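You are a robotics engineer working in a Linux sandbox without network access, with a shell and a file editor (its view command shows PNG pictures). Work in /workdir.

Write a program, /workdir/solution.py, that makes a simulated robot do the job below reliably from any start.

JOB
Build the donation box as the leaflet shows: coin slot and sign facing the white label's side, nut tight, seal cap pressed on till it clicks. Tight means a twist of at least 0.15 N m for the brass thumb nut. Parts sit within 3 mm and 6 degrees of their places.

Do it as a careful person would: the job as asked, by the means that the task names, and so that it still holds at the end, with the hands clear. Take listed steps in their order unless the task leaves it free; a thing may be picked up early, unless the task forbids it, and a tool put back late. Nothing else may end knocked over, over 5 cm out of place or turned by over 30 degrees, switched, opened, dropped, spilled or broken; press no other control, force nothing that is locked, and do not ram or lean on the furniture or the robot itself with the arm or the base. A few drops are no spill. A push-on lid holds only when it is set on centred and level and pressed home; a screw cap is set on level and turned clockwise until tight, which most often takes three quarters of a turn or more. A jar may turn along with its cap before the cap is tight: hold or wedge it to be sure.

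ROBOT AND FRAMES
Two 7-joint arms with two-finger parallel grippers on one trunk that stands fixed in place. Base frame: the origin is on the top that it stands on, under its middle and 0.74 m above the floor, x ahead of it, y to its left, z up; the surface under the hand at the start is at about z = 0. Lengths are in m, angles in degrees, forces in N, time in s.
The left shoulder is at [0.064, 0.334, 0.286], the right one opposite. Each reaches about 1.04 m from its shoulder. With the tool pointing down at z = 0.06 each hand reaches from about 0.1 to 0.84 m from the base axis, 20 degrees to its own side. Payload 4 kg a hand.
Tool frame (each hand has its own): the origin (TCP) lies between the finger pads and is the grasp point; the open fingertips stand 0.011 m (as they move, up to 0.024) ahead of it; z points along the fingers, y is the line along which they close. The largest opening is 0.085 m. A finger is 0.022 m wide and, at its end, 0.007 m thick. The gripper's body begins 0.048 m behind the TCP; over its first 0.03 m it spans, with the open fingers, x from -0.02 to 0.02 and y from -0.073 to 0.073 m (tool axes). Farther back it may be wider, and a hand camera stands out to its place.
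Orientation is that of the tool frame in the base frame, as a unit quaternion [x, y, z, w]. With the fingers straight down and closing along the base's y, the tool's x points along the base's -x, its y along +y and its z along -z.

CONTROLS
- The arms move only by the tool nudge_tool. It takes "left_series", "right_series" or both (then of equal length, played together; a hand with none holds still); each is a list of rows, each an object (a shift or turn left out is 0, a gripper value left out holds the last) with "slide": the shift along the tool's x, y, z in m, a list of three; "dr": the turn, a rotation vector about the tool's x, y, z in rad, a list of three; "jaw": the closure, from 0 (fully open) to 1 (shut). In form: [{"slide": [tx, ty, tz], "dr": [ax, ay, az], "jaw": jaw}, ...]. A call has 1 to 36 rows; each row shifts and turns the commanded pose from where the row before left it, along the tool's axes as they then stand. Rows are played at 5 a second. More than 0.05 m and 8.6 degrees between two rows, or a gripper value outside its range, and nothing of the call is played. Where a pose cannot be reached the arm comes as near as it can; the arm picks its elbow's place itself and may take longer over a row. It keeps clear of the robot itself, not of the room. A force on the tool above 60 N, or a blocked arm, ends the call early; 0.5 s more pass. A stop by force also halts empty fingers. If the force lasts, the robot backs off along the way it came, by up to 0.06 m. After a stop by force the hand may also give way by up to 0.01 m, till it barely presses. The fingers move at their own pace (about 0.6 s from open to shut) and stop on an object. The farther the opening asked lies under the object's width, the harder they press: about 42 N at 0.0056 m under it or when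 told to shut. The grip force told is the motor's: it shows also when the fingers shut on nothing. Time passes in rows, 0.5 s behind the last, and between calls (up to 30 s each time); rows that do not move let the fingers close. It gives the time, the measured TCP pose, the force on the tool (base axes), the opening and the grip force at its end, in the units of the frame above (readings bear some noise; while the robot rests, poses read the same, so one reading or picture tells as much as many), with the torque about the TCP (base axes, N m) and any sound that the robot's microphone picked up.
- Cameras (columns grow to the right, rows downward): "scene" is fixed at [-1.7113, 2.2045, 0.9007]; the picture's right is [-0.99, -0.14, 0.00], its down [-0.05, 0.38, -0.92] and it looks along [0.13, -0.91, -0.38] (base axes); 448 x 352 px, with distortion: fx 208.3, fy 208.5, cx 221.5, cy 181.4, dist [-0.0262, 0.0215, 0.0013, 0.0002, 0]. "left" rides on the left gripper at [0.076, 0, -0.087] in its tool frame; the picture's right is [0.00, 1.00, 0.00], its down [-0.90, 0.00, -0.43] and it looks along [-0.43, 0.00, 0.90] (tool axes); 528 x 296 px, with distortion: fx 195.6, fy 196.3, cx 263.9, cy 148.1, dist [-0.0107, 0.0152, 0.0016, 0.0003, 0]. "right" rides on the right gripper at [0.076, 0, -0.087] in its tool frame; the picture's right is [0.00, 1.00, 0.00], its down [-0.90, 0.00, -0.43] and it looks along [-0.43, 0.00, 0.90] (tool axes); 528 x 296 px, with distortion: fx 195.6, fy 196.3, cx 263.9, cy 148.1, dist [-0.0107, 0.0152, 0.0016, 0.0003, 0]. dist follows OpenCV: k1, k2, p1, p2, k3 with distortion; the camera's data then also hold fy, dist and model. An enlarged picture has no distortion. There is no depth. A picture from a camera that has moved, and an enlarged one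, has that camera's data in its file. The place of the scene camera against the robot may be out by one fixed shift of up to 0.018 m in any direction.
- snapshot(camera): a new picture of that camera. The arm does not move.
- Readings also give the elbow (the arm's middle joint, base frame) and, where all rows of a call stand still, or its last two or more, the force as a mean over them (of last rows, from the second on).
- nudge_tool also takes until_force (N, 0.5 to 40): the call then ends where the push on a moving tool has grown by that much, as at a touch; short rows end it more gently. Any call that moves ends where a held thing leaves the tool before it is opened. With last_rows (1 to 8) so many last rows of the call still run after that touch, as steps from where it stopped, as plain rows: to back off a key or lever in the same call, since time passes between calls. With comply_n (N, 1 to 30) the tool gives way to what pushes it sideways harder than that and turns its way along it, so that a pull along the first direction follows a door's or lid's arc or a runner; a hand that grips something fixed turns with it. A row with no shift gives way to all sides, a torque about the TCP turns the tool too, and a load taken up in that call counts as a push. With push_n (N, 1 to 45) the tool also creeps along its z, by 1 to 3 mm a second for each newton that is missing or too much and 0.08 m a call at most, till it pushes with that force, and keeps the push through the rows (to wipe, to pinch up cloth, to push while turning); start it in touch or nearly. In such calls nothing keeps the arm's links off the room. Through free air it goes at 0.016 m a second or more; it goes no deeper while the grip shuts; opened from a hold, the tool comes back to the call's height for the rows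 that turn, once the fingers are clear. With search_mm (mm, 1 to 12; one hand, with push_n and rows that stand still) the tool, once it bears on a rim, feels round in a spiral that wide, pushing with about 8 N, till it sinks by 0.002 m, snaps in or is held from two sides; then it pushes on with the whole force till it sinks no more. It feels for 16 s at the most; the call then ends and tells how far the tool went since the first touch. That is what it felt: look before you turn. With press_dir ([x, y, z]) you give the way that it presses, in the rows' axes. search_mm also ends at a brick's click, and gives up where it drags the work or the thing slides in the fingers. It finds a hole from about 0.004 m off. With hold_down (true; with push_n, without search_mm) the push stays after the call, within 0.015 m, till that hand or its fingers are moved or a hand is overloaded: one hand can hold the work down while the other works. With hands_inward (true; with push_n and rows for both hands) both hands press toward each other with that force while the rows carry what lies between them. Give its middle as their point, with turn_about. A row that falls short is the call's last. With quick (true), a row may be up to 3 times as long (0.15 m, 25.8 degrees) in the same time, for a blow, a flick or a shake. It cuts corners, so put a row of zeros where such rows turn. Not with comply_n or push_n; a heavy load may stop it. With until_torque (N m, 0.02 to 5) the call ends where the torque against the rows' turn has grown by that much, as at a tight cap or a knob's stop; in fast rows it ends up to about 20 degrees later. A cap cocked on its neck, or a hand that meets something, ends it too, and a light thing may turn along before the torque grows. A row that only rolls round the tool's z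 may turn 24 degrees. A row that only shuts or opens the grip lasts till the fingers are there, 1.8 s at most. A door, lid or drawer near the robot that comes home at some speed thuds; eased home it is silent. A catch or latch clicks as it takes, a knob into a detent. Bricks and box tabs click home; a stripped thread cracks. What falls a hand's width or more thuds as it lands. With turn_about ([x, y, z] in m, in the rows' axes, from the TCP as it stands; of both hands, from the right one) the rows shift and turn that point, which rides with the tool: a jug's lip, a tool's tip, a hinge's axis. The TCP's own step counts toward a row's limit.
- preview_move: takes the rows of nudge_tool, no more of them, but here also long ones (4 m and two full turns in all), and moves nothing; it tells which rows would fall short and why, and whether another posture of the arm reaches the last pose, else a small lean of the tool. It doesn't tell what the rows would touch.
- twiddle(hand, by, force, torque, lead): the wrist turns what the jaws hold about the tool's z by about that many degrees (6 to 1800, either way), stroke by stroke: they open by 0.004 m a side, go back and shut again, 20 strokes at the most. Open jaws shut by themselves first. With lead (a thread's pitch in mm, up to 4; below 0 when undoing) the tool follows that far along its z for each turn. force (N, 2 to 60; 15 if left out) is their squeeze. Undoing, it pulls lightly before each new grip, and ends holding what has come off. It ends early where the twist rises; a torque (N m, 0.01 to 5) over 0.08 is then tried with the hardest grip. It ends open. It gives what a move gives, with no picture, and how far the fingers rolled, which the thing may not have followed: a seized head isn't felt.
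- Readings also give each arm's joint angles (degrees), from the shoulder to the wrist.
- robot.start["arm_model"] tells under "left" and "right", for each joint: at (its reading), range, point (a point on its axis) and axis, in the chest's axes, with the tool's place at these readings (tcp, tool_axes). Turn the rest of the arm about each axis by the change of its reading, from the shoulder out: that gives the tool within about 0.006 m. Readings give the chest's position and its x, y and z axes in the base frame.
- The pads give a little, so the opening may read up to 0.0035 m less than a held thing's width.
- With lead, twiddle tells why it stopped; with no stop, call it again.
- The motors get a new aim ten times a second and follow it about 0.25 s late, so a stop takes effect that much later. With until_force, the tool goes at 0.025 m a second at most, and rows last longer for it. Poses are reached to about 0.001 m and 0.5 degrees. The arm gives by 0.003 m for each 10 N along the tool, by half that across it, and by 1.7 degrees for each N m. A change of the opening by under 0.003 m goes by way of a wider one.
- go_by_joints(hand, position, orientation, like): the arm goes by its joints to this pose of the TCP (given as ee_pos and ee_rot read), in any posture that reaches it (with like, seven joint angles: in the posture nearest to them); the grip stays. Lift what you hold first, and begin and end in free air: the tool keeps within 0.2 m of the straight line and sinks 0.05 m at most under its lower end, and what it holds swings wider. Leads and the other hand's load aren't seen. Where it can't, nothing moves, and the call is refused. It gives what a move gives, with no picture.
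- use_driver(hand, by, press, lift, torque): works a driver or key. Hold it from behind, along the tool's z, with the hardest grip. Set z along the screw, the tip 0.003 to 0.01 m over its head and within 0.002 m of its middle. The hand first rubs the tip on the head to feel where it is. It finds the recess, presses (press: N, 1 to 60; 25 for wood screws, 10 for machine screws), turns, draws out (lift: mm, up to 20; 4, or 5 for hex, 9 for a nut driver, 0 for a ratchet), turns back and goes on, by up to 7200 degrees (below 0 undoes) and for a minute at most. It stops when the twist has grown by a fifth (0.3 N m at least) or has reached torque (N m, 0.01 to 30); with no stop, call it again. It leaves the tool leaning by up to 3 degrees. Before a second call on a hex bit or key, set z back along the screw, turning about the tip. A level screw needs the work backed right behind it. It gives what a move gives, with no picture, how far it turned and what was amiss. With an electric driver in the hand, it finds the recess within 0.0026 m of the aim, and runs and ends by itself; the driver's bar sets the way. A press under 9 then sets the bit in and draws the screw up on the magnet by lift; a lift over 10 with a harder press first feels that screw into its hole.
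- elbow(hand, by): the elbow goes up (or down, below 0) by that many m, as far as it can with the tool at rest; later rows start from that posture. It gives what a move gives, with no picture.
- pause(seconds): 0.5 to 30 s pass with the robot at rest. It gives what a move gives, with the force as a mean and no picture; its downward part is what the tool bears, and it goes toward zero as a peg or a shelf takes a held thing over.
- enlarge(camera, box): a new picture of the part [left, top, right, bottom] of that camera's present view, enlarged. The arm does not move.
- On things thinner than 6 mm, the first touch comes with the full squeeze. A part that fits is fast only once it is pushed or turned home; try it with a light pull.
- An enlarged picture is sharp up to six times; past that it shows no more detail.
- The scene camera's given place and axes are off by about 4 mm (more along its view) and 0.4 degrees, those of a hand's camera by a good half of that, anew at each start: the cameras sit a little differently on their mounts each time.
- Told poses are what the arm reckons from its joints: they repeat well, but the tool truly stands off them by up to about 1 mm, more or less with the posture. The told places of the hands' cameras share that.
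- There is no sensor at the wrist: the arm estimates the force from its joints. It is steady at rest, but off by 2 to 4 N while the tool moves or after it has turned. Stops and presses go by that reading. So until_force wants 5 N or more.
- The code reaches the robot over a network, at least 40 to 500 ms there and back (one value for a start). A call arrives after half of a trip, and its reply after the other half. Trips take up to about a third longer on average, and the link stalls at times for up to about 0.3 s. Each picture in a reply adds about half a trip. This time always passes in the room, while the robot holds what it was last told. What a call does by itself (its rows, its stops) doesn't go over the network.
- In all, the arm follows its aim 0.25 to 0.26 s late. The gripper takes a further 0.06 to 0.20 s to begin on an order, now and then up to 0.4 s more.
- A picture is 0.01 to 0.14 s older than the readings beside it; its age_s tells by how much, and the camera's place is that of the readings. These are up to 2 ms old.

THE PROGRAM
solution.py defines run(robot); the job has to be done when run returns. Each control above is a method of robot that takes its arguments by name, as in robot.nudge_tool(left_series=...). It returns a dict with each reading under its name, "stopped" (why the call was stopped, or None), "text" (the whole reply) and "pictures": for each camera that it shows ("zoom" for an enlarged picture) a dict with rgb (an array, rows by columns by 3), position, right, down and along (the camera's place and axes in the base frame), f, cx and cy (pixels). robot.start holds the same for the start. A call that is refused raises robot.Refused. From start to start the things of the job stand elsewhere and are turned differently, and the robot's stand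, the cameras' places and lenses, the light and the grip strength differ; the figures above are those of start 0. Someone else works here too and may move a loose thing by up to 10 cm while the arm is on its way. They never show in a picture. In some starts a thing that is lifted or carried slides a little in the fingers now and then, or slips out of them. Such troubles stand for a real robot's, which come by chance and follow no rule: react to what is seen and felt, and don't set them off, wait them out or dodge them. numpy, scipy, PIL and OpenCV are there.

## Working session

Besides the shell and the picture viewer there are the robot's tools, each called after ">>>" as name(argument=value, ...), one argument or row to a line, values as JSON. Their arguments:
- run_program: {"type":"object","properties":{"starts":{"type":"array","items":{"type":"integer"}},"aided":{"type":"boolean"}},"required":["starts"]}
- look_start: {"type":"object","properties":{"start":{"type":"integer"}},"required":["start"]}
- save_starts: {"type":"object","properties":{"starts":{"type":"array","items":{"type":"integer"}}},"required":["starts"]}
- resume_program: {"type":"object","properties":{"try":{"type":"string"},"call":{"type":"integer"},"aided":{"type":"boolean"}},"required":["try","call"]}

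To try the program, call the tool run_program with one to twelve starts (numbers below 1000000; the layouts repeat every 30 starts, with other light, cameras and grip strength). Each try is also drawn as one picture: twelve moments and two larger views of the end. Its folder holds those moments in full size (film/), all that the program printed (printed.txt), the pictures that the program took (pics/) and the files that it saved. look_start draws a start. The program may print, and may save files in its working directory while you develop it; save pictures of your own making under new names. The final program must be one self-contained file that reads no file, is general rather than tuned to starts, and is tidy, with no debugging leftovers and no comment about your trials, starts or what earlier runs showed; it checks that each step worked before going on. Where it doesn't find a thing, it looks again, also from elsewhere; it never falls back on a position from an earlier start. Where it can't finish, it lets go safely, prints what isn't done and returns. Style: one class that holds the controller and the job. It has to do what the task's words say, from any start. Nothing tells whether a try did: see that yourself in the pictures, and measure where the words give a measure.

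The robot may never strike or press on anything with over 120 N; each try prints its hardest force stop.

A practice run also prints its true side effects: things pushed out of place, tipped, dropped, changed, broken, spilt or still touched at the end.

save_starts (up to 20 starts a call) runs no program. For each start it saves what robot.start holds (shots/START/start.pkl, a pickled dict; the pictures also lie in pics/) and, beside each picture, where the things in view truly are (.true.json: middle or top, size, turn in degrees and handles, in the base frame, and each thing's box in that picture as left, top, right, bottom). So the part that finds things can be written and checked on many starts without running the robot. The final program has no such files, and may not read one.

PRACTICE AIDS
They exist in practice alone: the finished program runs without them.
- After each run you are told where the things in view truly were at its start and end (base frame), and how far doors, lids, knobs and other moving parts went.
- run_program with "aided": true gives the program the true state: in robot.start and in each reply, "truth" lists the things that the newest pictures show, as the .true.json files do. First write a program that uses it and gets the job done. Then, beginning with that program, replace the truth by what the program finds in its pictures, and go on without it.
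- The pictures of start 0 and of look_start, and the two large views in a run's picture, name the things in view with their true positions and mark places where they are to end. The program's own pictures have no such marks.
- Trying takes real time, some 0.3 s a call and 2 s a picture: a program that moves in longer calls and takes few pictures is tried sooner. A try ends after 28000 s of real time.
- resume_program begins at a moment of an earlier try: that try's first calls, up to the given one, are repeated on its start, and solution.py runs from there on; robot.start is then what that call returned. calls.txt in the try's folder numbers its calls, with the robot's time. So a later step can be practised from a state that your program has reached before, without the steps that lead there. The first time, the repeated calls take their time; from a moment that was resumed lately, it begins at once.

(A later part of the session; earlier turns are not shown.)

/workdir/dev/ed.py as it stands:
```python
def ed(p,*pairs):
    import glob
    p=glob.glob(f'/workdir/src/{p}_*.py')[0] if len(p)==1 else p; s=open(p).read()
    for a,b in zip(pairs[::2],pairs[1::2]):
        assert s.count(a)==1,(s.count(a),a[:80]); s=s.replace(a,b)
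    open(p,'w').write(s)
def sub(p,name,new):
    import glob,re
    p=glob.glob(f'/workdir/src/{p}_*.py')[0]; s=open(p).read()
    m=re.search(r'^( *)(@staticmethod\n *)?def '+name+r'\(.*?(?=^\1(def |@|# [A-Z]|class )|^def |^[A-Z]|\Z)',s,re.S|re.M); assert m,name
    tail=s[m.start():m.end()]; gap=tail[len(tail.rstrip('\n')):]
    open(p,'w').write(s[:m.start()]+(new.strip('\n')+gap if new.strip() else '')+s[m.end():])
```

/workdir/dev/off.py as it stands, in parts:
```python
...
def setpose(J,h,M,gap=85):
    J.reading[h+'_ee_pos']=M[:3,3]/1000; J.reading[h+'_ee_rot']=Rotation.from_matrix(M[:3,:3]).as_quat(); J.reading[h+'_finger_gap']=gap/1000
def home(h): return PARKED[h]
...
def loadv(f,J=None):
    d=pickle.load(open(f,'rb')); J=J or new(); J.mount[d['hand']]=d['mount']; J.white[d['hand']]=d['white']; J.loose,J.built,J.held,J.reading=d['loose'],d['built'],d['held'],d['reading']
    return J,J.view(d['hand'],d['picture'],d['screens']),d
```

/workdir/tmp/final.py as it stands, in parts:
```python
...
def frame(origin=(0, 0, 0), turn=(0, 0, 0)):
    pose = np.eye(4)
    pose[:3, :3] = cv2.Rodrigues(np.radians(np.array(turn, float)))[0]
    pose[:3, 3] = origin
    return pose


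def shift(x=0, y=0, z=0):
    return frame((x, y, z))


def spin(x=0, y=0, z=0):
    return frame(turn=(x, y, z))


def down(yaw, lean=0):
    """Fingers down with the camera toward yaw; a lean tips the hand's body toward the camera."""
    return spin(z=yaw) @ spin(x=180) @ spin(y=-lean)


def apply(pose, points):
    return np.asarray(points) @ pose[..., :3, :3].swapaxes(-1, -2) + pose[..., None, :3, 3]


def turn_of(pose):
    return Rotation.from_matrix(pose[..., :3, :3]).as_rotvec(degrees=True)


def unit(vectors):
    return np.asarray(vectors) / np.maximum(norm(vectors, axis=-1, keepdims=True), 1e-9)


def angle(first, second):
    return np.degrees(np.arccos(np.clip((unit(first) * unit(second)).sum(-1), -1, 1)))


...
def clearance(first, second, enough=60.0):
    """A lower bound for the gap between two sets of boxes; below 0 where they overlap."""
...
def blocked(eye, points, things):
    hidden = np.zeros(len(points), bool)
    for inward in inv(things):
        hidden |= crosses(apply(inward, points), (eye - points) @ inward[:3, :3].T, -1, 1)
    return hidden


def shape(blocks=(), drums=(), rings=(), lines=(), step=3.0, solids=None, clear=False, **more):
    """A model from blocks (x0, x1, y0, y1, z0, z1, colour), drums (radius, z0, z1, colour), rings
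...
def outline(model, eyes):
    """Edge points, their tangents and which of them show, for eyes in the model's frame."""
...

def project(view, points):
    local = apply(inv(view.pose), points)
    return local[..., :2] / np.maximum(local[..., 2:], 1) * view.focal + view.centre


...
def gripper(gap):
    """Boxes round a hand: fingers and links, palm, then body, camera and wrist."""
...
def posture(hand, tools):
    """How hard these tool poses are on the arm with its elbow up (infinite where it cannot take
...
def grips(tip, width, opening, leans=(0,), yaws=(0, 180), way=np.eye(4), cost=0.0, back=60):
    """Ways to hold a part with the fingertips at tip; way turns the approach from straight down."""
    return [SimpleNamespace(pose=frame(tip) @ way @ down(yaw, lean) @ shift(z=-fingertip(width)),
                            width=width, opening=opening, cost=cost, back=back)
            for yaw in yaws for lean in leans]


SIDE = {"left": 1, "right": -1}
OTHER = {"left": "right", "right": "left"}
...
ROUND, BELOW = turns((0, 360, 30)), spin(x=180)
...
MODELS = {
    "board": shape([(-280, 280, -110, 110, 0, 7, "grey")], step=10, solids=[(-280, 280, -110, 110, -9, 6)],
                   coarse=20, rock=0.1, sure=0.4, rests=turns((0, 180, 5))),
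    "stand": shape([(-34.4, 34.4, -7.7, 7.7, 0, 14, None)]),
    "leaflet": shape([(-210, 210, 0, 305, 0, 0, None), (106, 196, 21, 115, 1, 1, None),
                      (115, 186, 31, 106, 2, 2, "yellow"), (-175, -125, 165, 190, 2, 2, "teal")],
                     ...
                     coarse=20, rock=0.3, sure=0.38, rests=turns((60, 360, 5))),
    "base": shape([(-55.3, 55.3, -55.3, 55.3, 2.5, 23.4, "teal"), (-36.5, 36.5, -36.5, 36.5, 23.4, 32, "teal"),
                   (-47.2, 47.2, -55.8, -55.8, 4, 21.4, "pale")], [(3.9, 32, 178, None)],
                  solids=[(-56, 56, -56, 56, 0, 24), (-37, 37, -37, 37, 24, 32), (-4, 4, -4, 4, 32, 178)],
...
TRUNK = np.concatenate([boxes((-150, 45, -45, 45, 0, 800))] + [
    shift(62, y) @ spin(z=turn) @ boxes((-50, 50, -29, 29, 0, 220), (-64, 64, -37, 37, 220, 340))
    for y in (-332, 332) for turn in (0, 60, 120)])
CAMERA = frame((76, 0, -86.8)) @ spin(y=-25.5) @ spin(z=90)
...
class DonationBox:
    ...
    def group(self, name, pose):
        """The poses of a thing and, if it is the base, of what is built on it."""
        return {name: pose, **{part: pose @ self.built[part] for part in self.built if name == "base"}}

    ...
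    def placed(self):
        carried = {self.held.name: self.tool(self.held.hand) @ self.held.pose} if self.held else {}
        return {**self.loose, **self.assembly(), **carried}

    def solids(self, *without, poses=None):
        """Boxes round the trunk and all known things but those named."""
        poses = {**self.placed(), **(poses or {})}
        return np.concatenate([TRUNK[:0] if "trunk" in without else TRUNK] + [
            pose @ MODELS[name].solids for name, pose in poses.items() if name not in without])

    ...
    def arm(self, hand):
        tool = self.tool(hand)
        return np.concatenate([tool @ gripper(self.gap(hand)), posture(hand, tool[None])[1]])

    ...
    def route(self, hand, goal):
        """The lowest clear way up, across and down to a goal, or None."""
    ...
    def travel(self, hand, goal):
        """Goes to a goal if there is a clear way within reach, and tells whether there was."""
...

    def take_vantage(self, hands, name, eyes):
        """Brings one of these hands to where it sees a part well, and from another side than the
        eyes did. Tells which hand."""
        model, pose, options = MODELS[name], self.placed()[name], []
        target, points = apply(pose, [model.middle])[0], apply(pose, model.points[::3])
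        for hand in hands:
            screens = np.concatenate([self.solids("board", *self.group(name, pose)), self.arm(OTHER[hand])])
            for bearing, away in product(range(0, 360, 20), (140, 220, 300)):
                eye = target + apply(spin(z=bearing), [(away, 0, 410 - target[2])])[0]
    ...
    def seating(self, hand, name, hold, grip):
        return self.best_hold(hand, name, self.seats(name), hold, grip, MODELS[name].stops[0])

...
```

```bash
cd /workdir; python3 - <<'E'
exec(open('dev/ed.py').read())
ed('b','''[(-55.3, 55.3, -55.3, 55.3, 2.5, 23.4, "teal"), (-36.5, 36.5, -36.5, 36.5, 23.4, 32, "teal"),
                   (-47.2, 47.2, -55.8, -55.8, 4, 21.4, "pale")], [(3.9, 32, 178, None)],''',
'''[(-55.3, 55.3, -55.3, 55.3, 1.5, 22.5, "teal"), (-36.2, 36.2, -36.2, 36.2, 22.5, 31, "teal"),
                   (-47.2, 47.2, -55.8, -55.8, 3.3, 20.7, "pale")], [(3.9, 31, 178, None)],''')
ed('a','''def project(view, points):''','''def insight(model, pose, eyes, screens):
    """For each eye, the information that the edges seen from there hold about a part's pose."""
    points, tangents, shown = outline(model, apply(inv(pose), eyes))
    points, middle = apply(pose, points), apply(pose, [model.middle])
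    rays = eyes[:, None] - points
    shown &= [~blocked(eye, near, screens) for eye, near in zip(eyes, points + 4 * unit(rays))]
    normals = unit(np.cross(rays, tangents @ pose[:3, :3].T))
    slopes = np.concatenate([normals, np.cross(points - middle, normals) * 2.5 / model.size], 2)
    slopes *= shown[..., None] * np.sqrt(300 / norm(rays, axis=2, keepdims=True))
    return slopes.swapaxes(1, 2) @ slopes / points.shape[1]


def project(view, points):''')
sub('e','take_vantage','''
    def vantages(self, hand, name, earlier):
        """Tool poses from which a hand sees a part, and the cost of each; it is low where the view
        adds much to those from the earlier eyes."""
        model, pose = MODELS[name], self.placed()[name]
        target = apply(pose, [model.middle])[0]
        screens = np.concatenate([self.solids("board", *self.group(name, pose)), self.arm(OTHER[hand])])
        eyes = np.vstack([apply(ROUND @ spin(z=turn), [(away, 0, 410)])[:, 0] + (*target[:2], 0)
                          for away in (140, 220, 300) for turn in (0, 15)] + earlier)
        count, insights = len(eyes) - len(earlier), insight(model, pose, eyes, screens)
        merits = 0.8 * np.linalg.slogdet(insights + insights[count:].sum(0) + 0.005 * np.eye(6))[1]
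        for eye, merit in zip(eyes[:count], merits):
            front = -pose[:3, 1] @ unit(eye - target) if model.mark else 0
            merit += 3 * max(front, 0) + min([40] + [angle(eye - target, other - target) for other in earlier]) / 20
            for yaw in range(0, 360, 30):
                x, y, z = unit(target - eye) @ down(yaw)[:3, :3]
                lean = np.degrees(np.arctan2(-x, z)) - 10
                if abs(y) < 0.55 and -35 < lean < 50:
                    tool = frame(eye) @ down(yaw, lean) @ frame(-CAMERA[:3, 3])
                    step = inv(self.aim[hand]) @ tool
                    yield tool, abs(y) + norm(step[:3, 3]) / 500 + norm(turn_of(step)) / 200 - merit

    def take_vantage(self, hands, name, earlier):
        """Brings one of these hands to where it sees a part well, and tells which hand."""
        options = []
        for hand in hands:
            tools, costs = map(np.array, zip(*self.vantages(hand, name, earlier)))
            options += [(cost, hand, tool) for cost, tool in zip(costs + posture(hand, tools)[0], tools)]
        for cost, hand, tool in sorted(options, key=lambda option: option[0]):
            robot = np.concatenate([TRUNK, self.arm(OTHER[hand])])
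            if np.isfinite(cost) and clearance(tool @ gripper(85), robot) > 45 and self.travel(hand, tool):
                return hand
        raise RuntimeError(f"no camera can get a view of the {name}")
''')
E
cat > tmp/q7.py <<'E'
exec(open('dev/off.py').read())
J,v,d=loadv('runs/027_start18/v105.pkl')
g=MODELS['case'].grips[1]; del J.loose['case']; J.held=SimpleNamespace(hand='right',name='case',grip=g,pose=inv(g.pose))
seat=J.seating('right','case',g.pose,g)[1]; M=seat@shift(z=180)@g.pose; print(M); setpose(J,'right',M,3); setpose(J,'left',home('left')); J.aim={h:J.tool(h) for h in SIDE}
t0=time.time(); o=list(J.vantages('left','case',[(M@CAMERA)[:3,3]])); print(len(o),time.time()-t0)
tools=np.array([a for a,b in o]); c=np.array([b for a,b in o])+posture('left',tools)[0]
print(J.arm('right')[-1])
n=0
for i in np.argsort(c)[:np.isfinite(c).sum()]:
    cl=clearance(tools[i]@gripper(85),np.concatenate([TRUNK,J.arm('right')]))
    if cl>45:
        r=J.route('left',tools[i]); print(round(c[i],1),(tools[i]@CAMERA)[:3,3],cl,None if r is None else len(r)); n+=1
        if n>10: break
E
python3 tmp/q7.py
```

```text
[[  0.88   0.     0.48 291.29]
 [  0.    -1.     0.   -52.75]
 [  0.48  -0.    -0.88 318.32]
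 [  0.     0.     0.     1.  ]]
144 0.3074951171875
[[  49.82  -43.17    4.75  100.36]
 [ 169.07   12.72   16.12 -193.03]
 [ -70.95    0.     41.74  648.36]
 [   0.      0.      0.      1.  ]]
```

```bash
cd /workdir && ls && wc -l src/* dev/* && cat src/a_geometry.py src/b_models.py
```

```text
data
dev
pics
runs
shots
solution.py
src
start0
tmp
   249 src/a_geometry.py
    97 src/b_models.py
   195 src/c_motion.py
   339 src/d_vision.py
   172 src/e_find.py
   367 src/f_job.py
    35 dev/ba.py
    59 dev/ba2.py
    59 dev/ba3.py
    19 dev/col.py
    61 dev/dims.py
    14 dev/e1.py
     7 dev/e10.py
    10 dev/e11.py
     4 dev/e12.py
     8 dev/e13.py
    22 dev/e14.py
    18 dev/e15.py
    19 dev/e16.py
    22 dev/e2.py
    23 dev/e3.py
    26 dev/e4.py
    11 dev/e5.py
    17 dev/e6.py
    12 dev/e7.py
    35 dev/e8.py
    10 dev/e9.py
    12 dev/ed.py
    66 dev/hook.py
    34 dev/kin.py
     4 dev/lg.sh
    68 dev/lib.py
    69 dev/lib2.py
    91 dev/lib3.py
     9 dev/meas.py
     4 dev/mk.sh
    14 dev/mont.py
    10 dev/o1.py
     7 dev/o2.py
    20 dev/o3.py
    31 dev/off.py
    25 dev/p1.py
    10 dev/show.py
     3 dev/sl.sh
     4 dev/sv.py
    13 dev/t1.py
    23 dev/t2.py
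   129 dev/vis0.py
  2556 total
"""Builds the donation box: case, lid, thumb nut, seal cap and sign go on to the base in turn.

Lengths are in mm and angles in degrees. A pose is a 4 x 4 matrix, and a box is the matrix that
maps the cube from -1 to 1 on to it. Parts are found by fitting their edges to the pictures.
"""
from copy import copy
from itertools import product
from types import SimpleNamespace

import cv2
import numpy as np
from numpy.linalg import inv, norm
from scipy.spatial.transform import Rotation


def frame(origin=(0, 0, 0), turn=(0, 0, 0)):
    pose = np.eye(4)
    pose[:3, :3] = cv2.Rodrigues(np.radians(np.array(turn, float)))[0]
    pose[:3, 3] = origin
    return pose


def shift(x=0, y=0, z=0):
    return frame((x, y, z))


def spin(x=0, y=0, z=0):
    return frame(turn=(x, y, z))


def down(yaw, lean=0):
    """Fingers down with the camera toward yaw; a lean tips the hand's body toward the camera."""
    return spin(z=yaw) @ spin(x=180) @ spin(y=-lean)


def apply(pose, points):
    return np.asarray(points) @ pose[..., :3, :3].swapaxes(-1, -2) + pose[..., None, :3, 3]


def turn_of(pose):
    return Rotation.from_matrix(pose[..., :3, :3]).as_rotvec(degrees=True)


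def unit(vectors):
    return np.asarray(vectors) / np.maximum(norm(vectors, axis=-1, keepdims=True), 1e-9)


def angle(first, second):
    return np.degrees(np.arccos(np.clip((unit(first) * unit(second)).sum(-1), -1, 1)))


def lattice(*axes):
    return np.array(list(product(*axes)), float)


def boxes(*limits):
    spans = np.reshape([limit[:6] for limit in limits], (-1, 3, 2))
    return np.array([frame(span.mean(1)) @ np.diag([*np.maximum(np.diff(span)[:, 0] / 2, 0.1), 1])
                     for span in spans]).reshape(-1, 4, 4)


def clearance(first, second, enough=60.0):
    """A lower bound for the gap between two sets of boxes; below 0 where they overlap."""
    first, second = first.reshape(-1, 4, 4), second.reshape(-1, 4, 4)
    reach = [np.abs(box[:, :3, :3]).sum(2) for box in (first, second)]
    apart = np.abs(first[:, None, :3, 3] - second[:, :3, 3]) - reach[0][:, None] - reach[1]
    i, j = np.nonzero(apart.max(2) < enough)
    sides = np.concatenate([first[i, :3, :3], second[j, :3, :3]], 2).swapaxes(1, 2)
    crossed = np.cross(sides[:, :3, None], sides[:, None, 3:]).reshape(-1, 9, 3)
    axes = unit(np.concatenate([sides, crossed + 1e-6], 1))
    gaps = (np.abs(axes @ (first[i, :3, 3:] - second[j, :3, 3:]))[..., 0]
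            - np.abs(axes @ sides.swapaxes(1, 2)).sum(2))
    return float(np.min(gaps.max(1, initial=-1e3), initial=enough))


def crosses(points, rays, low, high):
    """Whether the stretches from points to points + rays pass through an upright box."""
    rays = np.where(np.abs(rays) < 1e-9, 1e-9, rays)
    a, b = (low - points) / rays, (high - points) / rays
    return np.maximum(np.minimum(a, b).max(-1), 1e-5) <= np.minimum(np.maximum(a, b).min(-1), 1)


def blocked(eye, points, things):
    hidden = np.zeros(len(points), bool)
    for inward in inv(things):
        hidden |= crosses(apply(inward, points), (eye - points) @ inward[:3, :3].T, -1, 1)
    return hidden


def shape(blocks=(), drums=(), rings=(), lines=(), step=3.0, solids=None, clear=False, **more):
    """A model from blocks (x0, x1, y0, y1, z0, z1, colour), drums (radius, z0, z1, colour), rings
    (radius, z) and lines: points along its edges, spots of known colour and boxes round it."""
    lines, rings, spots, edges = list(lines), list(rings), [], []
    for *limits, colour in blocks:
        span = np.reshape(limits, (3, 2))
        corners = sorted(set(product(*span)))
        lines += [(a, b) for a in corners for b in corners if a < b and np.equal(a, b).sum() == 2]
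        inner = [np.linspace(a, b, 2 * int((b - a) / (4 * step) + 0.6) + 1)[1::2] for a, b in span]
        for axis, side in product(range(3 if colour else 0), (0, 1)):
            out = np.eye(3)[axis] * (2 * side - 1)
            face = lattice(*inner[:axis], [span[axis, side]], *inner[axis + 1:])
            spots += [(*spot + 0.1 * out, *out, COLOURS.index(colour)) for spot in face]
    for radius, low, high, colour in drums:
        rings += [(radius, low), (radius, high)]
        for turn in np.arange(10 if colour else 0) * np.pi / 5:
            x, y, index = radius * np.cos(turn), radius * np.sin(turn), COLOURS.index(colour)
            spots += [(0.75 * x, 0.75 * y, low, 0, 0, -1, index), (0.75 * x, 0.75 * y, high, 0, 0, 1, index),
                      (x, y, (low + high) / 2, x / radius, y / radius, 0, index)]
    for a, b in np.array(lines, float).reshape(-1, 2, 3):
        count = int(round(norm(b - a) / step))
        edges += [(a + (b - a) * (i + 0.5) / count, unit(b - a)) for i in range(count)]
    for radius, z in rings:
        for turn in np.linspace(0, 2 * np.pi, max(12, int(6 * radius / step)), endpoint=False):
            c, s = np.cos(turn), np.sin(turn)
            edges.append(((radius * c, radius * s, z), (-s, c, 0)))
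    points, tangents = np.array(edges).swapaxes(0, 1)
    spots, span = np.reshape(spots, (-1, 7)), np.array([points.min(0), points.max(0)])
    return SimpleNamespace(
        points=points, tangents=tangents, step=step, drums=drums, clear=clear,
        blocks=[] if clear else [np.reshape(block[:6], (3, 2)).T for block in blocks],
        solids=boxes(*(solids or [*blocks, *[(-r, r, -r, r, a, b) for r, a, b, _ in drums]])),
        spots=spots[:, :3], normals=spots[:, 3:6], colours=spots[:, 6].astype(int),
        corners=lattice(*span.T), middle=span.mean(0), size=np.ptp(span, axis=0).max(),
        **{**dict(colour=None, mark=None, rock=4, round=False, twins=np.eye(4)[None]), **more})


def deviation(model, first, second):
    """The distance and the angle between poses of a part, whichever of its twins is meant."""
    distance = norm(apply(first, [model.middle]) - apply(second, [model.middle]), axis=(-2, -1))
    if model.round:
        return distance, angle(first[..., :3, 2], second[:3, 2])
    trace = (first[..., None, :3, :3] * (second @ model.twins)[:, :3, :3]).sum((-2, -1)).max(-1)
    return distance, np.degrees(np.arccos(np.clip((trace - 1) / 2, -1, 1)))


def exposed(model, points, eyes):
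    """Which of a model's points it does not hide itself, from each of the eyes."""
    rays = eyes[:, None] - points
    hidden = np.zeros(rays.shape[:2], bool)
    for low, high in model.blocks:
        trim = np.minimum(0.3, (high - low) / 2)
        hidden |= crosses(points, rays, low + trim, high - trim)
    level = (rays[..., :2] ** 2).sum(-1) + 1e-9
    nearest = -(points[..., :2] * rays[..., :2]).sum(-1) / level
    for radius, low, high, _ in model.drums:
        half = nearest ** 2 - ((points[..., :2] ** 2).sum(-1) - (radius - 0.3) ** 2) / level
        half = np.sqrt(np.maximum(half, 0))
        a, b = ((z - points[..., 2]) / (rays[..., 2] + 1e-9) for z in (low + 0.3, high - 0.3))
        hidden |= (np.maximum(np.maximum(nearest - half, np.minimum(a, b)), 0)
                   < np.minimum(nearest + half, np.maximum(a, b)))
    return ~hidden


def outline(model, eyes):
    """Edge points, their tangents and which of them show, for eyes in the model's frame."""
    points, tangents = [np.tile(model.points, (len(eyes), 1, 1))], [model.tangents]
    bearing, distance = np.arctan2(eyes[:, 1], eyes[:, 0]), norm(eyes[:, :2], axis=1)
    for (radius, low, high, _), side in product(model.drums, (-1, 1)):
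        turn = bearing + side * np.arccos(radius / np.maximum(distance, radius))
        heights = np.arange(low + model.step / 2, high, model.step)
        points.append(np.stack(np.broadcast_arrays(
            radius * np.cos(turn)[:, None], radius * np.sin(turn)[:, None], heights), -1))
        tangents.append(np.tile([0, 0, 1.0], (len(heights), 1)))
    points = np.concatenate(points, 1)
    return points, np.vstack(tangents), exposed(model, points, eyes)


def insight(model, pose, eyes, screens):
    """For each eye, the information that the edges seen from there hold about a part's pose."""
    points, tangents, shown = outline(model, apply(inv(pose), eyes))
    points, middle = apply(pose, points), apply(pose, [model.middle])
    rays = eyes[:, None] - points
    shown &= [~blocked(eye, near, screens) for eye, near in zip(eyes, points + 4 * unit(rays))]
    normals = unit(np.cross(rays, tangents @ pose[:3, :3].T))
    slopes = np.concatenate([normals, np.cross(points - middle, normals) * 2.5 / model.size], 2)
    slopes *= shown[..., None] * np.sqrt(300 / norm(rays, axis=2, keepdims=True))
    return slopes.swapaxes(1, 2) @ slopes / points.shape[1]


def project(view, points):
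    local = apply(inv(view.pose), points)
    return local[..., :2] / np.maximum(local[..., 2:], 1) * view.focal + view.centre


def fingertip(gap):
    """How far the fingertips stand ahead of the tool's origin at this opening."""
    return np.sqrt(57.5 ** 2 - (gap / 2 - 5.7) ** 2) - 33


def gripper(gap):
    """Boxes round a hand: fingers and links, palm, then body, camera and wrist."""
    tip, inner = fingertip(gap), gap / 2
    finger = [(-11, 11, inner, inner + 8, tip - 12, tip),
              (-12, 12, inner, inner + 14, tip - 40, tip - 12),
              (-20, 20, inner, inner + 13, tip - 62, tip - 40),
              (-14, 14, inner, inner + 30, tip - 62, tip - 38)]
    side = boxes(*finger)
    return np.concatenate([side, spin(z=180) @ side, boxes(
        (-20, 20, -68, 68, -95, -50), (-40, 40, -40, 40, -160, -78), (-55, -30, -25, 25, -126, -88),
        (38, 100, -22, 22, -122, -84), (35, 80, -46, 46, -175, -140), (-44, 44, -44, 44, -355, -160))])


def posture(hand, tools):
    """How hard these tool poses are on the arm with its elbow up (infinite where it cannot take
    them), and a box round its forearm in each."""
    shoulder, fingers = np.array([60, 330 * SIDE[hand], 286]), tools[:, :3, 2]
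    wrist = tools[:, :3, 3] - 310 * fingers
    span, along = norm(wrist - shoulder, axis=1, keepdims=True), unit(wrist - shoulder)
    aside = unit(np.cross((0, 0, 1), along))
    ahead = (421 ** 2 - 314 ** 2 + span ** 2) / (2 * span)
    elbow = shoulder + ahead * along + np.sqrt(np.maximum(421 ** 2 - ahead ** 2, 1)) * np.cross(along, aside)
    forearm = unit(wrist - elbow)
    hinge = np.cross(forearm, fingers) + 0.3 * np.cross(np.cross(fingers, aside), fingers)
    used = np.array([np.abs(span[:, 0] - 480) / 240, 110 / norm((wrist - shoulder)[:, :2], axis=1),
                     angle(forearm, fingers) / 114, angle(hinge, aside) / 125,
                     angle(hinge, -tools[:, :3, 1]) / 170])
    limbs = np.tile(np.eye(4), (len(tools), 1, 1))
    limbs[:, :3] = np.stack([190 * forearm, 45 * aside, 45 * np.cross(forearm, aside), (elbow + wrist) / 2], 2)
    return np.where(used.max(0) < 1, (used ** 4 + 6 * used ** 30).sum(0), np.inf), limbs


def between(start, goal, step, long_way=False):
    """Poses from start to goal that lean the tool evenly and turn it about the vertical."""
    leans, yaws = [], []
    for pose in (start, goal):
        leans.append(unit(np.cross((0, 0, -1), pose[:3, 2])) * angle((0, 0, -1), pose[:3, 2]))
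        level = frame(turn=-leans[-1]) @ pose
        yaws.append(np.degrees(np.arctan2(level[1, 0], level[0, 0])))
    turn = (yaws[1] - yaws[0] + 180) % 360 - 180
    turn -= np.copysign(360, turn) * long_way
    way = goal[:3, 3] - start[:3, 3]
    count = int(max(norm(way) / step, (abs(turn) + norm(leans[1] - leans[0])) / 8)) + 1
    return np.array([frame(start[:3, 3] + way * t, leans[0] + (leans[1] - leans[0]) * t)
                     @ down(yaws[0] + turn * t) for t in np.arange(1, count + 1) / count])


def turns(*ways):
    """Orientations from (tip about x, range of turns about the vertical, their step)."""
    return np.array([spin(z=yaw) @ spin(x=tip) for tip, span, step in ways
                     for yaw in np.arange(0, span, step)])


def grips(tip, width, opening, leans=(0,), yaws=(0, 180), way=np.eye(4), cost=0.0, back=60):
    """Ways to hold a part with the fingertips at tip; way turns the approach from straight down."""
    return [SimpleNamespace(pose=frame(tip) @ way @ down(yaw, lean) @ shift(z=-fingertip(width)),
                            width=width, opening=opening, cost=cost, back=back)
            for yaw in yaws for lean in leans]


SIDE = {"left": 1, "right": -1}
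OTHER = {"left": "right", "right": "left"}
COLOURS = ("teal", "yellow", "red", "dark", "pale", "grey", "ink")
ROUND, BELOW = turns((0, 360, 30)), spin(x=180)

# A part's origin is the middle of its underside; label, coin slot and print face its -y.
# colour picks the places to search, coarse is the step of that search, mark is the colour of what
# tells front from back, and sure is the share of its edges that must show for it to count as seen.
# seat is where it ends on its parent, and stops are heights over that at which it is lined up.
MODELS = {
    "board": shape([(-280, 280, -110, 110, 0, 7, "grey")], step=10, solids=[(-280, 280, -110, 110, -9, 6)],
                   coarse=20, rock=0.1, sure=0.4, rests=turns((0, 180, 5))),
    "stand": shape([(-34.4, 34.4, -7.7, 7.7, 0, 14, None)]),
    "leaflet": shape([(-210, 210, 0, 305, 0, 0, None), (106, 196, 21, 115, 1, 1, None),
                      (115, 186, 31, 106, 2, 2, "yellow"), (-175, -125, 165, 190, 2, 2, "teal")],
                     lines=[((x, 10, 1), (x, 276, 1)) for x in (-102, 0, 102)]
                     + [((-202, y, 1), (202, y, 1)) for y in (143, 276)], step=12,
                     solids=[(-212, 212, -2, 308, -4, 2), (-212, 212, 95, 220, -165, -4)],
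                     coarse=20, rock=0.3, sure=0.38, rests=turns((60, 360, 5))),
    "base": shape([(-55.3, 55.3, -55.3, 55.3, 1.5, 22.5, "teal"), (-36.2, 36.2, -36.2, 36.2, 22.5, 31, "teal"),
                   (-47.2, 47.2, -55.8, -55.8, 3.3, 20.7, "pale")], [(3.9, 31, 178, None)],
                  solids=[(-56, 56, -56, 56, 0, 24), (-37, 37, -37, 37, 24, 32), (-4, 4, -4, 4, 32, 178)],
                  colour="teal", mark="pale", coarse=8, sure=0.4, rests=turns((0, 360, 10)),
                  grips=grips((0, 0, 126), 7.8, 40, (0, -20, 20), range(0, 360, 30), back=80)
                  + grips((0, 0, 167), 7.8, 40, (0,), range(0, 360, 30), cost=2)),
    "case": shape([(-40.5, 40.5, -40.5, 40.5, 0, 110, None), (-37.7, 37.7, -37.7, 37.7, 0, 110, None)],
                  solids=[(-40.5, 40.5, y, y + 2.8, 0, 110) for y in (-40.5, 37.7)]
                  + [(x, x + 2.8, -40.5, 40.5, 0, 110) for x in (-40.5, 37.7)],
                  step=4, clear=True, coarse=8, sure=0.36, rests=turns((0, 90, 9), (90, 180, 9)),
                  twins=shift(z=55) @ turns((0, 360, 90), (180, 360, 90)) @ shift(z=-55),
                  parent="base", seat=(0, 0, 24), stops=(180, 24),
                  grips=grips((0, -39.1, 87), 2.8, 30, (-30,))
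                  + grips((0, -39.1, 87), 2.8, 30, (-15, 15, 30), cost=0.5)
                  + [grip for x in (-14, 14)
                     for grip in grips((x, -39.1, 94), 2.8, 30, (-55, -45, 45, 55), cost=1)]),
    "lid": shape([(-43, 43, -43, 43, 7, 13, "yellow"), (-36.1, 36.1, -36.1, 36.1, 0, 7, "yellow"),
                  (-19.9, 19.9, -35.5, -19.6, 13, 26, "dark"), (-33.3, 33.3, 26, 38.5, 13, 25.5, "yellow"),
                  (-30.4, 30.4, 30, 34, 25.5, 25.5, None)], rings=[(4.75, 0), (4.75, 13)], step=2.5,
                 colour="yellow", mark="dark", coarse=6, sure=0.4, rests=turns((0, 360, 10), (180, 360, 10)),
                 parent="base", seat=(0, 0, 127), stops=(76,),
                 grips=grips((0, 1.5, 14.8), 74, 85) + grips((0, 1.5, 18.4), 74, 85, (-20, 20), cost=0.5)
                 + grips((0, 1.5, 21), 74, 85, (-35, 35), cost=1)
                 + [grip for lean, z in ((-35, 21), (-20, 18.4), (20, 18.4), (35, 21)) for side in (1, -1)
                    for grip in grips((0, 32 - lean / 8, z), 66.6, 82, (side * lean,), (side * 90,), cost=1.5)]
                 + grips((0, 0, 5.8), 72.2, 85, yaws=range(0, 360, 90), way=BELOW)
                 + [grip for x in (-1, 1) for grip in grips((20 * x, 0, 6.5), 13, 40, (-30, 0, 30), (90, 270),
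                                                            spin(y=90 * x), cost=1)]),
    "nut": shape(drums=[(8.2, 0, 14, "yellow"), (13.4, 14, 25.7, "yellow")], rings=[(4.2, 0), (4.2, 26)],
                 step=1.2, colour="yellow", coarse=3, sure=0.4, round=True, twins=ROUND,
                 rests=turns((0, 1, 1), (180, 1, 1), (90, 360, 15), (70, 360, 15)),
                 parent="base", seat=(0, 0, 147), stops=(55,),
                 grips=grips((0, 0, 16.5), 27, 45, yaws=(0,))
                 + grips((0, 0, 16), 27, 45, (-55, -40, -20, 20, 40, 55), (0,), cost=0.5)
                 + grips((7, 0, 20), 27, 45, (-70, -90), (0,), cost=1)
                 + grips((0, 0, 10), 16.4, 36, (-20, 0, 20), (0,), BELOW)),
    "cap": shape(drums=[(9, 0, 14.8, "red")], rings=[(4.2, 0), (6.15, 18)], solids=[(-9, 9, -9, 9, 0, 18)],
                 step=1.0, colour="red", coarse=2, sure=0.4, round=True, twins=ROUND,
                 rests=turns((0, 1, 1), (180, 1, 1), (90, 360, 15), (25, 360, 45)),
                 parent="base", seat=(0, 0, 168), stops=(34,),
                 grips=grips((0, 0, 4), 18, 36, yaws=(0,)) + grips((0, 0, 9.5), 18, 36, yaws=(0,), cost=1)
                 + grips((0, 0, 5.5), 18, 36, (-25, 25), (0,), cost=0.5)
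                 + grips((0, 0, 8.5), 18, 36, (-55, -45, 45, 55), (0,), cost=0.8)
                 + grips((4, 0, 11.5), 18, 36, (-70, -90), (0,), cost=1)
                 + grips((0, 0, 6.5), 18, 36, yaws=(0,), way=BELOW)),
    "sign": shape([(-45, 45, -1.5, 1.5, 26, 96, "pale"), (-30, 30, -1.5, 1.5, 0, 26, None),
                   (-45, 45, -1.7, -1.7, 91, 96, "ink"), (-38, 38, -1.7, -1.7, 73, 81, "ink")], step=2.5,
                  mark="ink", coarse=6, sure=0.4, rests=turns((0, 360, 10), (90, 360, 10), (-90, 360, 10)),
                  parent="lid", seat=(0, 32, 13), stops=(36,),
                  grips=grips((0, 0, 72), 3, 24) + grips((0, 0, 72), 3, 24, (-20, 20), cost=0.3)
                  + [grip for x in (-1, 1) for grip in
                     grips((20 * x, 0, 62), 3, 24, (-30, 0, 30), way=spin(y=90 * x), cost=1)
                     + grips((0, -1.3 * x, 12), 60, 78, yaws=(90, 270), way=spin(x=-90 * x), cost=1)]),
    "fingers": shape(lines=[(np.multiply(a, (1, side, 1)), np.multiply(b, (1, side, 1)))
                            for side in (1, -1) for a, b in (
        ((11, 44.27, -24), (11, 44.27, 8)), ((11, 49.37, -24), (11, 49.37, 8)),
        ((11, 44.3, -26.35), (11, 49.8, -26.35)), ((-8, 42.77, 11.15), (8, 42.77, 11.15)),
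        ((-11, 42.77, -20), (-11, 42.77, 7)))], step=1, sure=0.25),
}
ORDER = ("case", "lid", "nut", "cap", "sign")
STAND_ON_BOARD = shift(200, 50, 7)
NUT_TIGHT, NUT_PITCH = 140, 1.25

TABLE = boxes((-400, 1200, -1000, 1000, -50, -1))
TRUNK = np.concatenate([boxes((-150, 45, -45, 45, 0, 800))] + [
    shift(62, y) @ spin(z=turn) @ boxes((-50, 50, -29, 29, 0, 220), (-64, 64, -37, 37, 220, 340))
    for y in (-332, 332) for turn in (0, 60, 120)])
CAMERA = frame((76, 0, -86.8)) @ spin(y=-25.5) @ spin(z=90)
LENS = SimpleNamespace(focal=196, centre=np.array([264, 148]))
PARKED = {hand: shift(310, 500 * side, 420) @ down(90 * side) for hand, side in SIDE.items()}
PARKED_JOINTS = [-34, 0, 0, 87, 0, 93, -56]
# Poses (x, y, z, yaw, lean) from which the left hand looks the table over; mirrored for the right.
FIRST_ROUND = ((360, 380, 420, 90, 0), (240, 160, 380, 90, 0), (380, 0, 380, 90, 0),
               (580, 120, 360, 90, 0), (600, 340, 380, 90, 0), (440, 440, 420, 150, 0))
SECOND_ROUND = ((380, 520, 420, 20, 0), (330, 200, 400, 0, 0), (440, 20, 400, 30, -15),
                (560, 200, 400, 0, -25), (520, 460, 420, 60, -25))
```

```bash
cd /workdir && cat src/c_motion.py
```

```text
class DonationBox:
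    """Controls both arms and builds the box. A step that goes wrong raises RuntimeError."""

    def __init__(self, robot):
        self.robot, self.reading, self.heard = robot, robot.start, ""
        self.random = np.random.default_rng(0)
        self.aim = {hand: self.tool(hand) for hand in SIDE}
        self.mount = {hand: np.eye(4) for hand in SIDE}
        self.white = {hand: np.ones(3) for hand in SIDE}
        self.loose = {}  # poses of the things that stand about, the base among them
        self.astray = {}  # where parts that fell or were moved have last been
        self.built = {}  # poses of the fitted parts in the base's frame
        self.held = None  # hand, name, grip and pose in the tool's frame of the part being carried
        self.picks = []  # grips used so far, so that another gets its turn after a failure
        self.set_up = self.tight = self.clicked = False

    # What is where

    def tool(self, hand):
        pose = frame(np.multiply(self.reading[f"{hand}_ee_pos"], 1000))
        pose[:3, :3] = Rotation.from_quat(self.reading[f"{hand}_ee_rot"]).as_matrix()
        return pose

    def gap(self, hand):
        return float(np.clip(self.reading[f"{hand}_finger_gap"] * 1000, 0, 85))

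    def free_hands(self):
        return [hand for hand in SIDE if not (self.held and self.held.hand == hand)]

    def group(self, name, pose):
        """The poses of a thing and, if it is the base, of what is built on it."""
        return {name: pose, **{part: pose @ self.built[part] for part in self.built if name == "base"}}

    def assembly(self):
        return self.group("base", self.loose["base"]) if "base" in self.loose else {}

    def placed(self):
        carried = {self.held.name: self.tool(self.held.hand) @ self.held.pose} if self.held else {}
        return {**self.loose, **self.assembly(), **carried}

    def solids(self, *without, poses=None):
        """Boxes round the trunk and all known things but those named."""
        poses = {**self.placed(), **(poses or {})}
        return np.concatenate([TRUNK[:0] if "trunk" in without else TRUNK] + [
            pose @ MODELS[name].solids for name, pose in poses.items() if name not in without])

    def bulk(self, name):
        """Boxes round a part's group, in the part's frame."""
        return np.concatenate([pose @ MODELS[part].solids for part, pose in self.group(name, np.eye(4)).items()])

    def screens(self, name, poses=None):
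        """Boxes round what can hide a part."""
        return self.solids(name, "board", poses=poses)

    def arm(self, hand):
        tool = self.tool(hand)
        return np.concatenate([tool @ gripper(self.gap(hand)), posture(hand, tool[None])[1]])

    # Moving

    def call(self, name, **arguments):
        try:
            reply = getattr(self.robot, name)(**arguments)
        except self.robot.Refused as refusal:
            raise RuntimeError(f"{name} was refused: {refusal}") from refusal
        if "left_ee_pos" in reply:
            self.reading = reply
        self.heard += "".join(line for line in reply["text"].splitlines() if "heard" in line)
        return reply

    def rows(self, hand, poses):
        steps = inv(np.concatenate([self.aim[hand][None], poses[:-1]])) @ poses
        return [{"slide": (step[:3, 3] / 1000).tolist(), "dr": np.radians(turn_of(step)).tolist()}
                for step in steps]

    def play(self, hand, rows, **options):
        """Plays rows and tells why they were stopped, if they were. Notices a part that is gone."""
        stopped = None
        while rows and not stopped:
            stopped = self.call("nudge_tool", **{f"{hand}_series": rows[:36]}, **options)["stopped"]
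            rows = rows[36:]
        self.aim[hand] = self.tool(hand)
        if self.held and not self.gripping(self.held.hand, self.held.grip):
            name = self.held.name
            self.let_fall()
            raise RuntimeError(f"the {name} has left the fingers")
        return stopped

    def gripping(self, hand, grip):
        return max(1, grip.width - 4.5) < self.gap(hand) < grip.width + 3

    def let_fall(self):
        """Takes the carried part to be somewhere on the table under the hand, and opens that."""
        held, pose, self.held = self.held, self.placed()[self.held.name], None
        self.astray[held.name] = shift(*pose[:2, 3])
        self.jaws(held.hand, held.grip.opening)

    def follow(self, hand, poses, **options):
        """Moves through the poses, and tells whether the hand got to the last without a stop."""
        stopped = self.play(hand, self.rows(hand, poses), **options)
        miss = inv(poses[-1]) @ self.aim[hand]
        if not stopped and norm(miss[:3, 3]) < 1.5 and norm(turn_of(miss)) < 0.8:
            self.aim[hand] = poses[-1]
        return not stopped and norm(miss[:3, 3]) < 8 and norm(turn_of(miss)) < 4

    def move(self, hand, goal, step=30, **options):
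        return self.follow(hand, between(self.aim[hand], goal, step), **options)

    def settle(self, hand, goal):
        """A short move in free air, corrected by the readings."""
        for _ in range(3):
            if not self.move(hand, goal, 10):
                raise RuntimeError(f"the {hand} hand was held up")
            miss = inv(goal) @ self.tool(hand)
            if norm(miss[:3, 3]) < 0.7 and norm(turn_of(miss)) < 0.5:
                return
            self.aim[hand] = self.tool(hand)

    def jaws(self, hand, gap):
        self.call("nudge_tool", **{f"{hand}_series": [{"jaw": float(1 - gap / 85)}]})

    def route(self, hand, goal):
        """The lowest clear way up, across and down to a goal, or None."""
        load = self.held if hand not in self.free_hands() else None
        fingers = gripper(self.gap(hand))
        body = np.concatenate([fingers, load.pose @ self.bulk(load.name)]) if load else fingers
        things = np.concatenate([TABLE, self.solids(load and load.name, "trunk"), self.arm(OTHER[hand])])

        def passable(poses, moving, margin):
            strain, limbs = posture(hand, poses)
            moving = poses[:, None] @ moving
            return (np.isfinite(strain).all() and clearance(moving, things, margin + 1) > margin
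                    and clearance(limbs, things, 1) > 0 and clearance(TRUNK, limbs, 1) > 0
                    and clearance(TRUNK, moving, 1) > min(margin, 0))

        def raised(pose, moving, margin):
            options = [pose]
            for lift in (25, 25, 50, 50, 50, 50, 50, 50):
                options.append(shift(z=lift) @ options[-1])
                if not passable(between(options[-2], options[-1], 25), moving, margin):
                    options.pop()
                    break
            return [option for option in options if passable(option[None], body, 18)]

        if not passable(goal[None], body, 0):
            return None
        start, step = self.aim[hand], 25 if load else 40
        pairs = sorted(product(raised(start, fingers, -3), raised(goal, body, 0)),
                       key=lambda pair: pair[0][2, 3] + pair[1][2, 3])
        for long_way, (first, last) in product((False, True), pairs):
            across = between(first, last, step, long_way)
            if passable(across, body, 18):
                return np.concatenate([between(start, first, step), [first], across, [last],
                                       between(last, goal, step)])
        return None

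    def travel(self, hand, goal):
        """Goes to a goal if there is a clear way within reach, and tells whether there was."""
        path = self.route(hand, goal)
        if path is None:
            return False
        outline_rows = self.rows(hand, path[::-(len(path) // 36 + 1)][::-1])
        if "fall short" in self.call("preview_move", **{f"{hand}_series": outline_rows})["text"]:
            return False
        if not self.follow(hand, path):
            raise RuntimeError(f"the {hand} hand was held up on its way")
        return True

    def go(self, hand, goal):
        if not self.travel(hand, goal):
            raise RuntimeError(f"the {hand} hand has no clear way")

    def rise(self, hand):
        body = self.aim[hand] @ gripper(85)
        lift = 370 - (body[:, 2, 3] - np.abs(body[:, 2, :3]).sum(1)).min()
        if lift > 0:
            self.move(hand, shift(z=lift) @ self.aim[hand], 40)

    def go_home(self, *hands):
        """Parks empty hands high up at their sides, open and with the elbow up."""
        for hand in hands:
            self.rise(hand)
        for hand in sorted(hands, key=lambda hand: -SIDE[hand] * self.tool(hand)[1, 3]):
            home = PARKED[hand]
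            if self.gap(hand) < 84:
                self.jaws(hand, 85)
            if norm(self.tool(hand) - home) < 2 and abs(self.reading[f"{hand}_joint angles"][2]) < 15:
                continue
            try:
                self.call("go_by_joints", hand=hand, position=(home[:3, 3] / 1000).tolist(), like=PARKED_JOINTS,
                          orientation=Rotation.from_matrix(home[:3, :3]).as_quat().tolist())
                self.aim[hand] = self.tool(hand)
            except RuntimeError:
                self.travel(hand, home)
```

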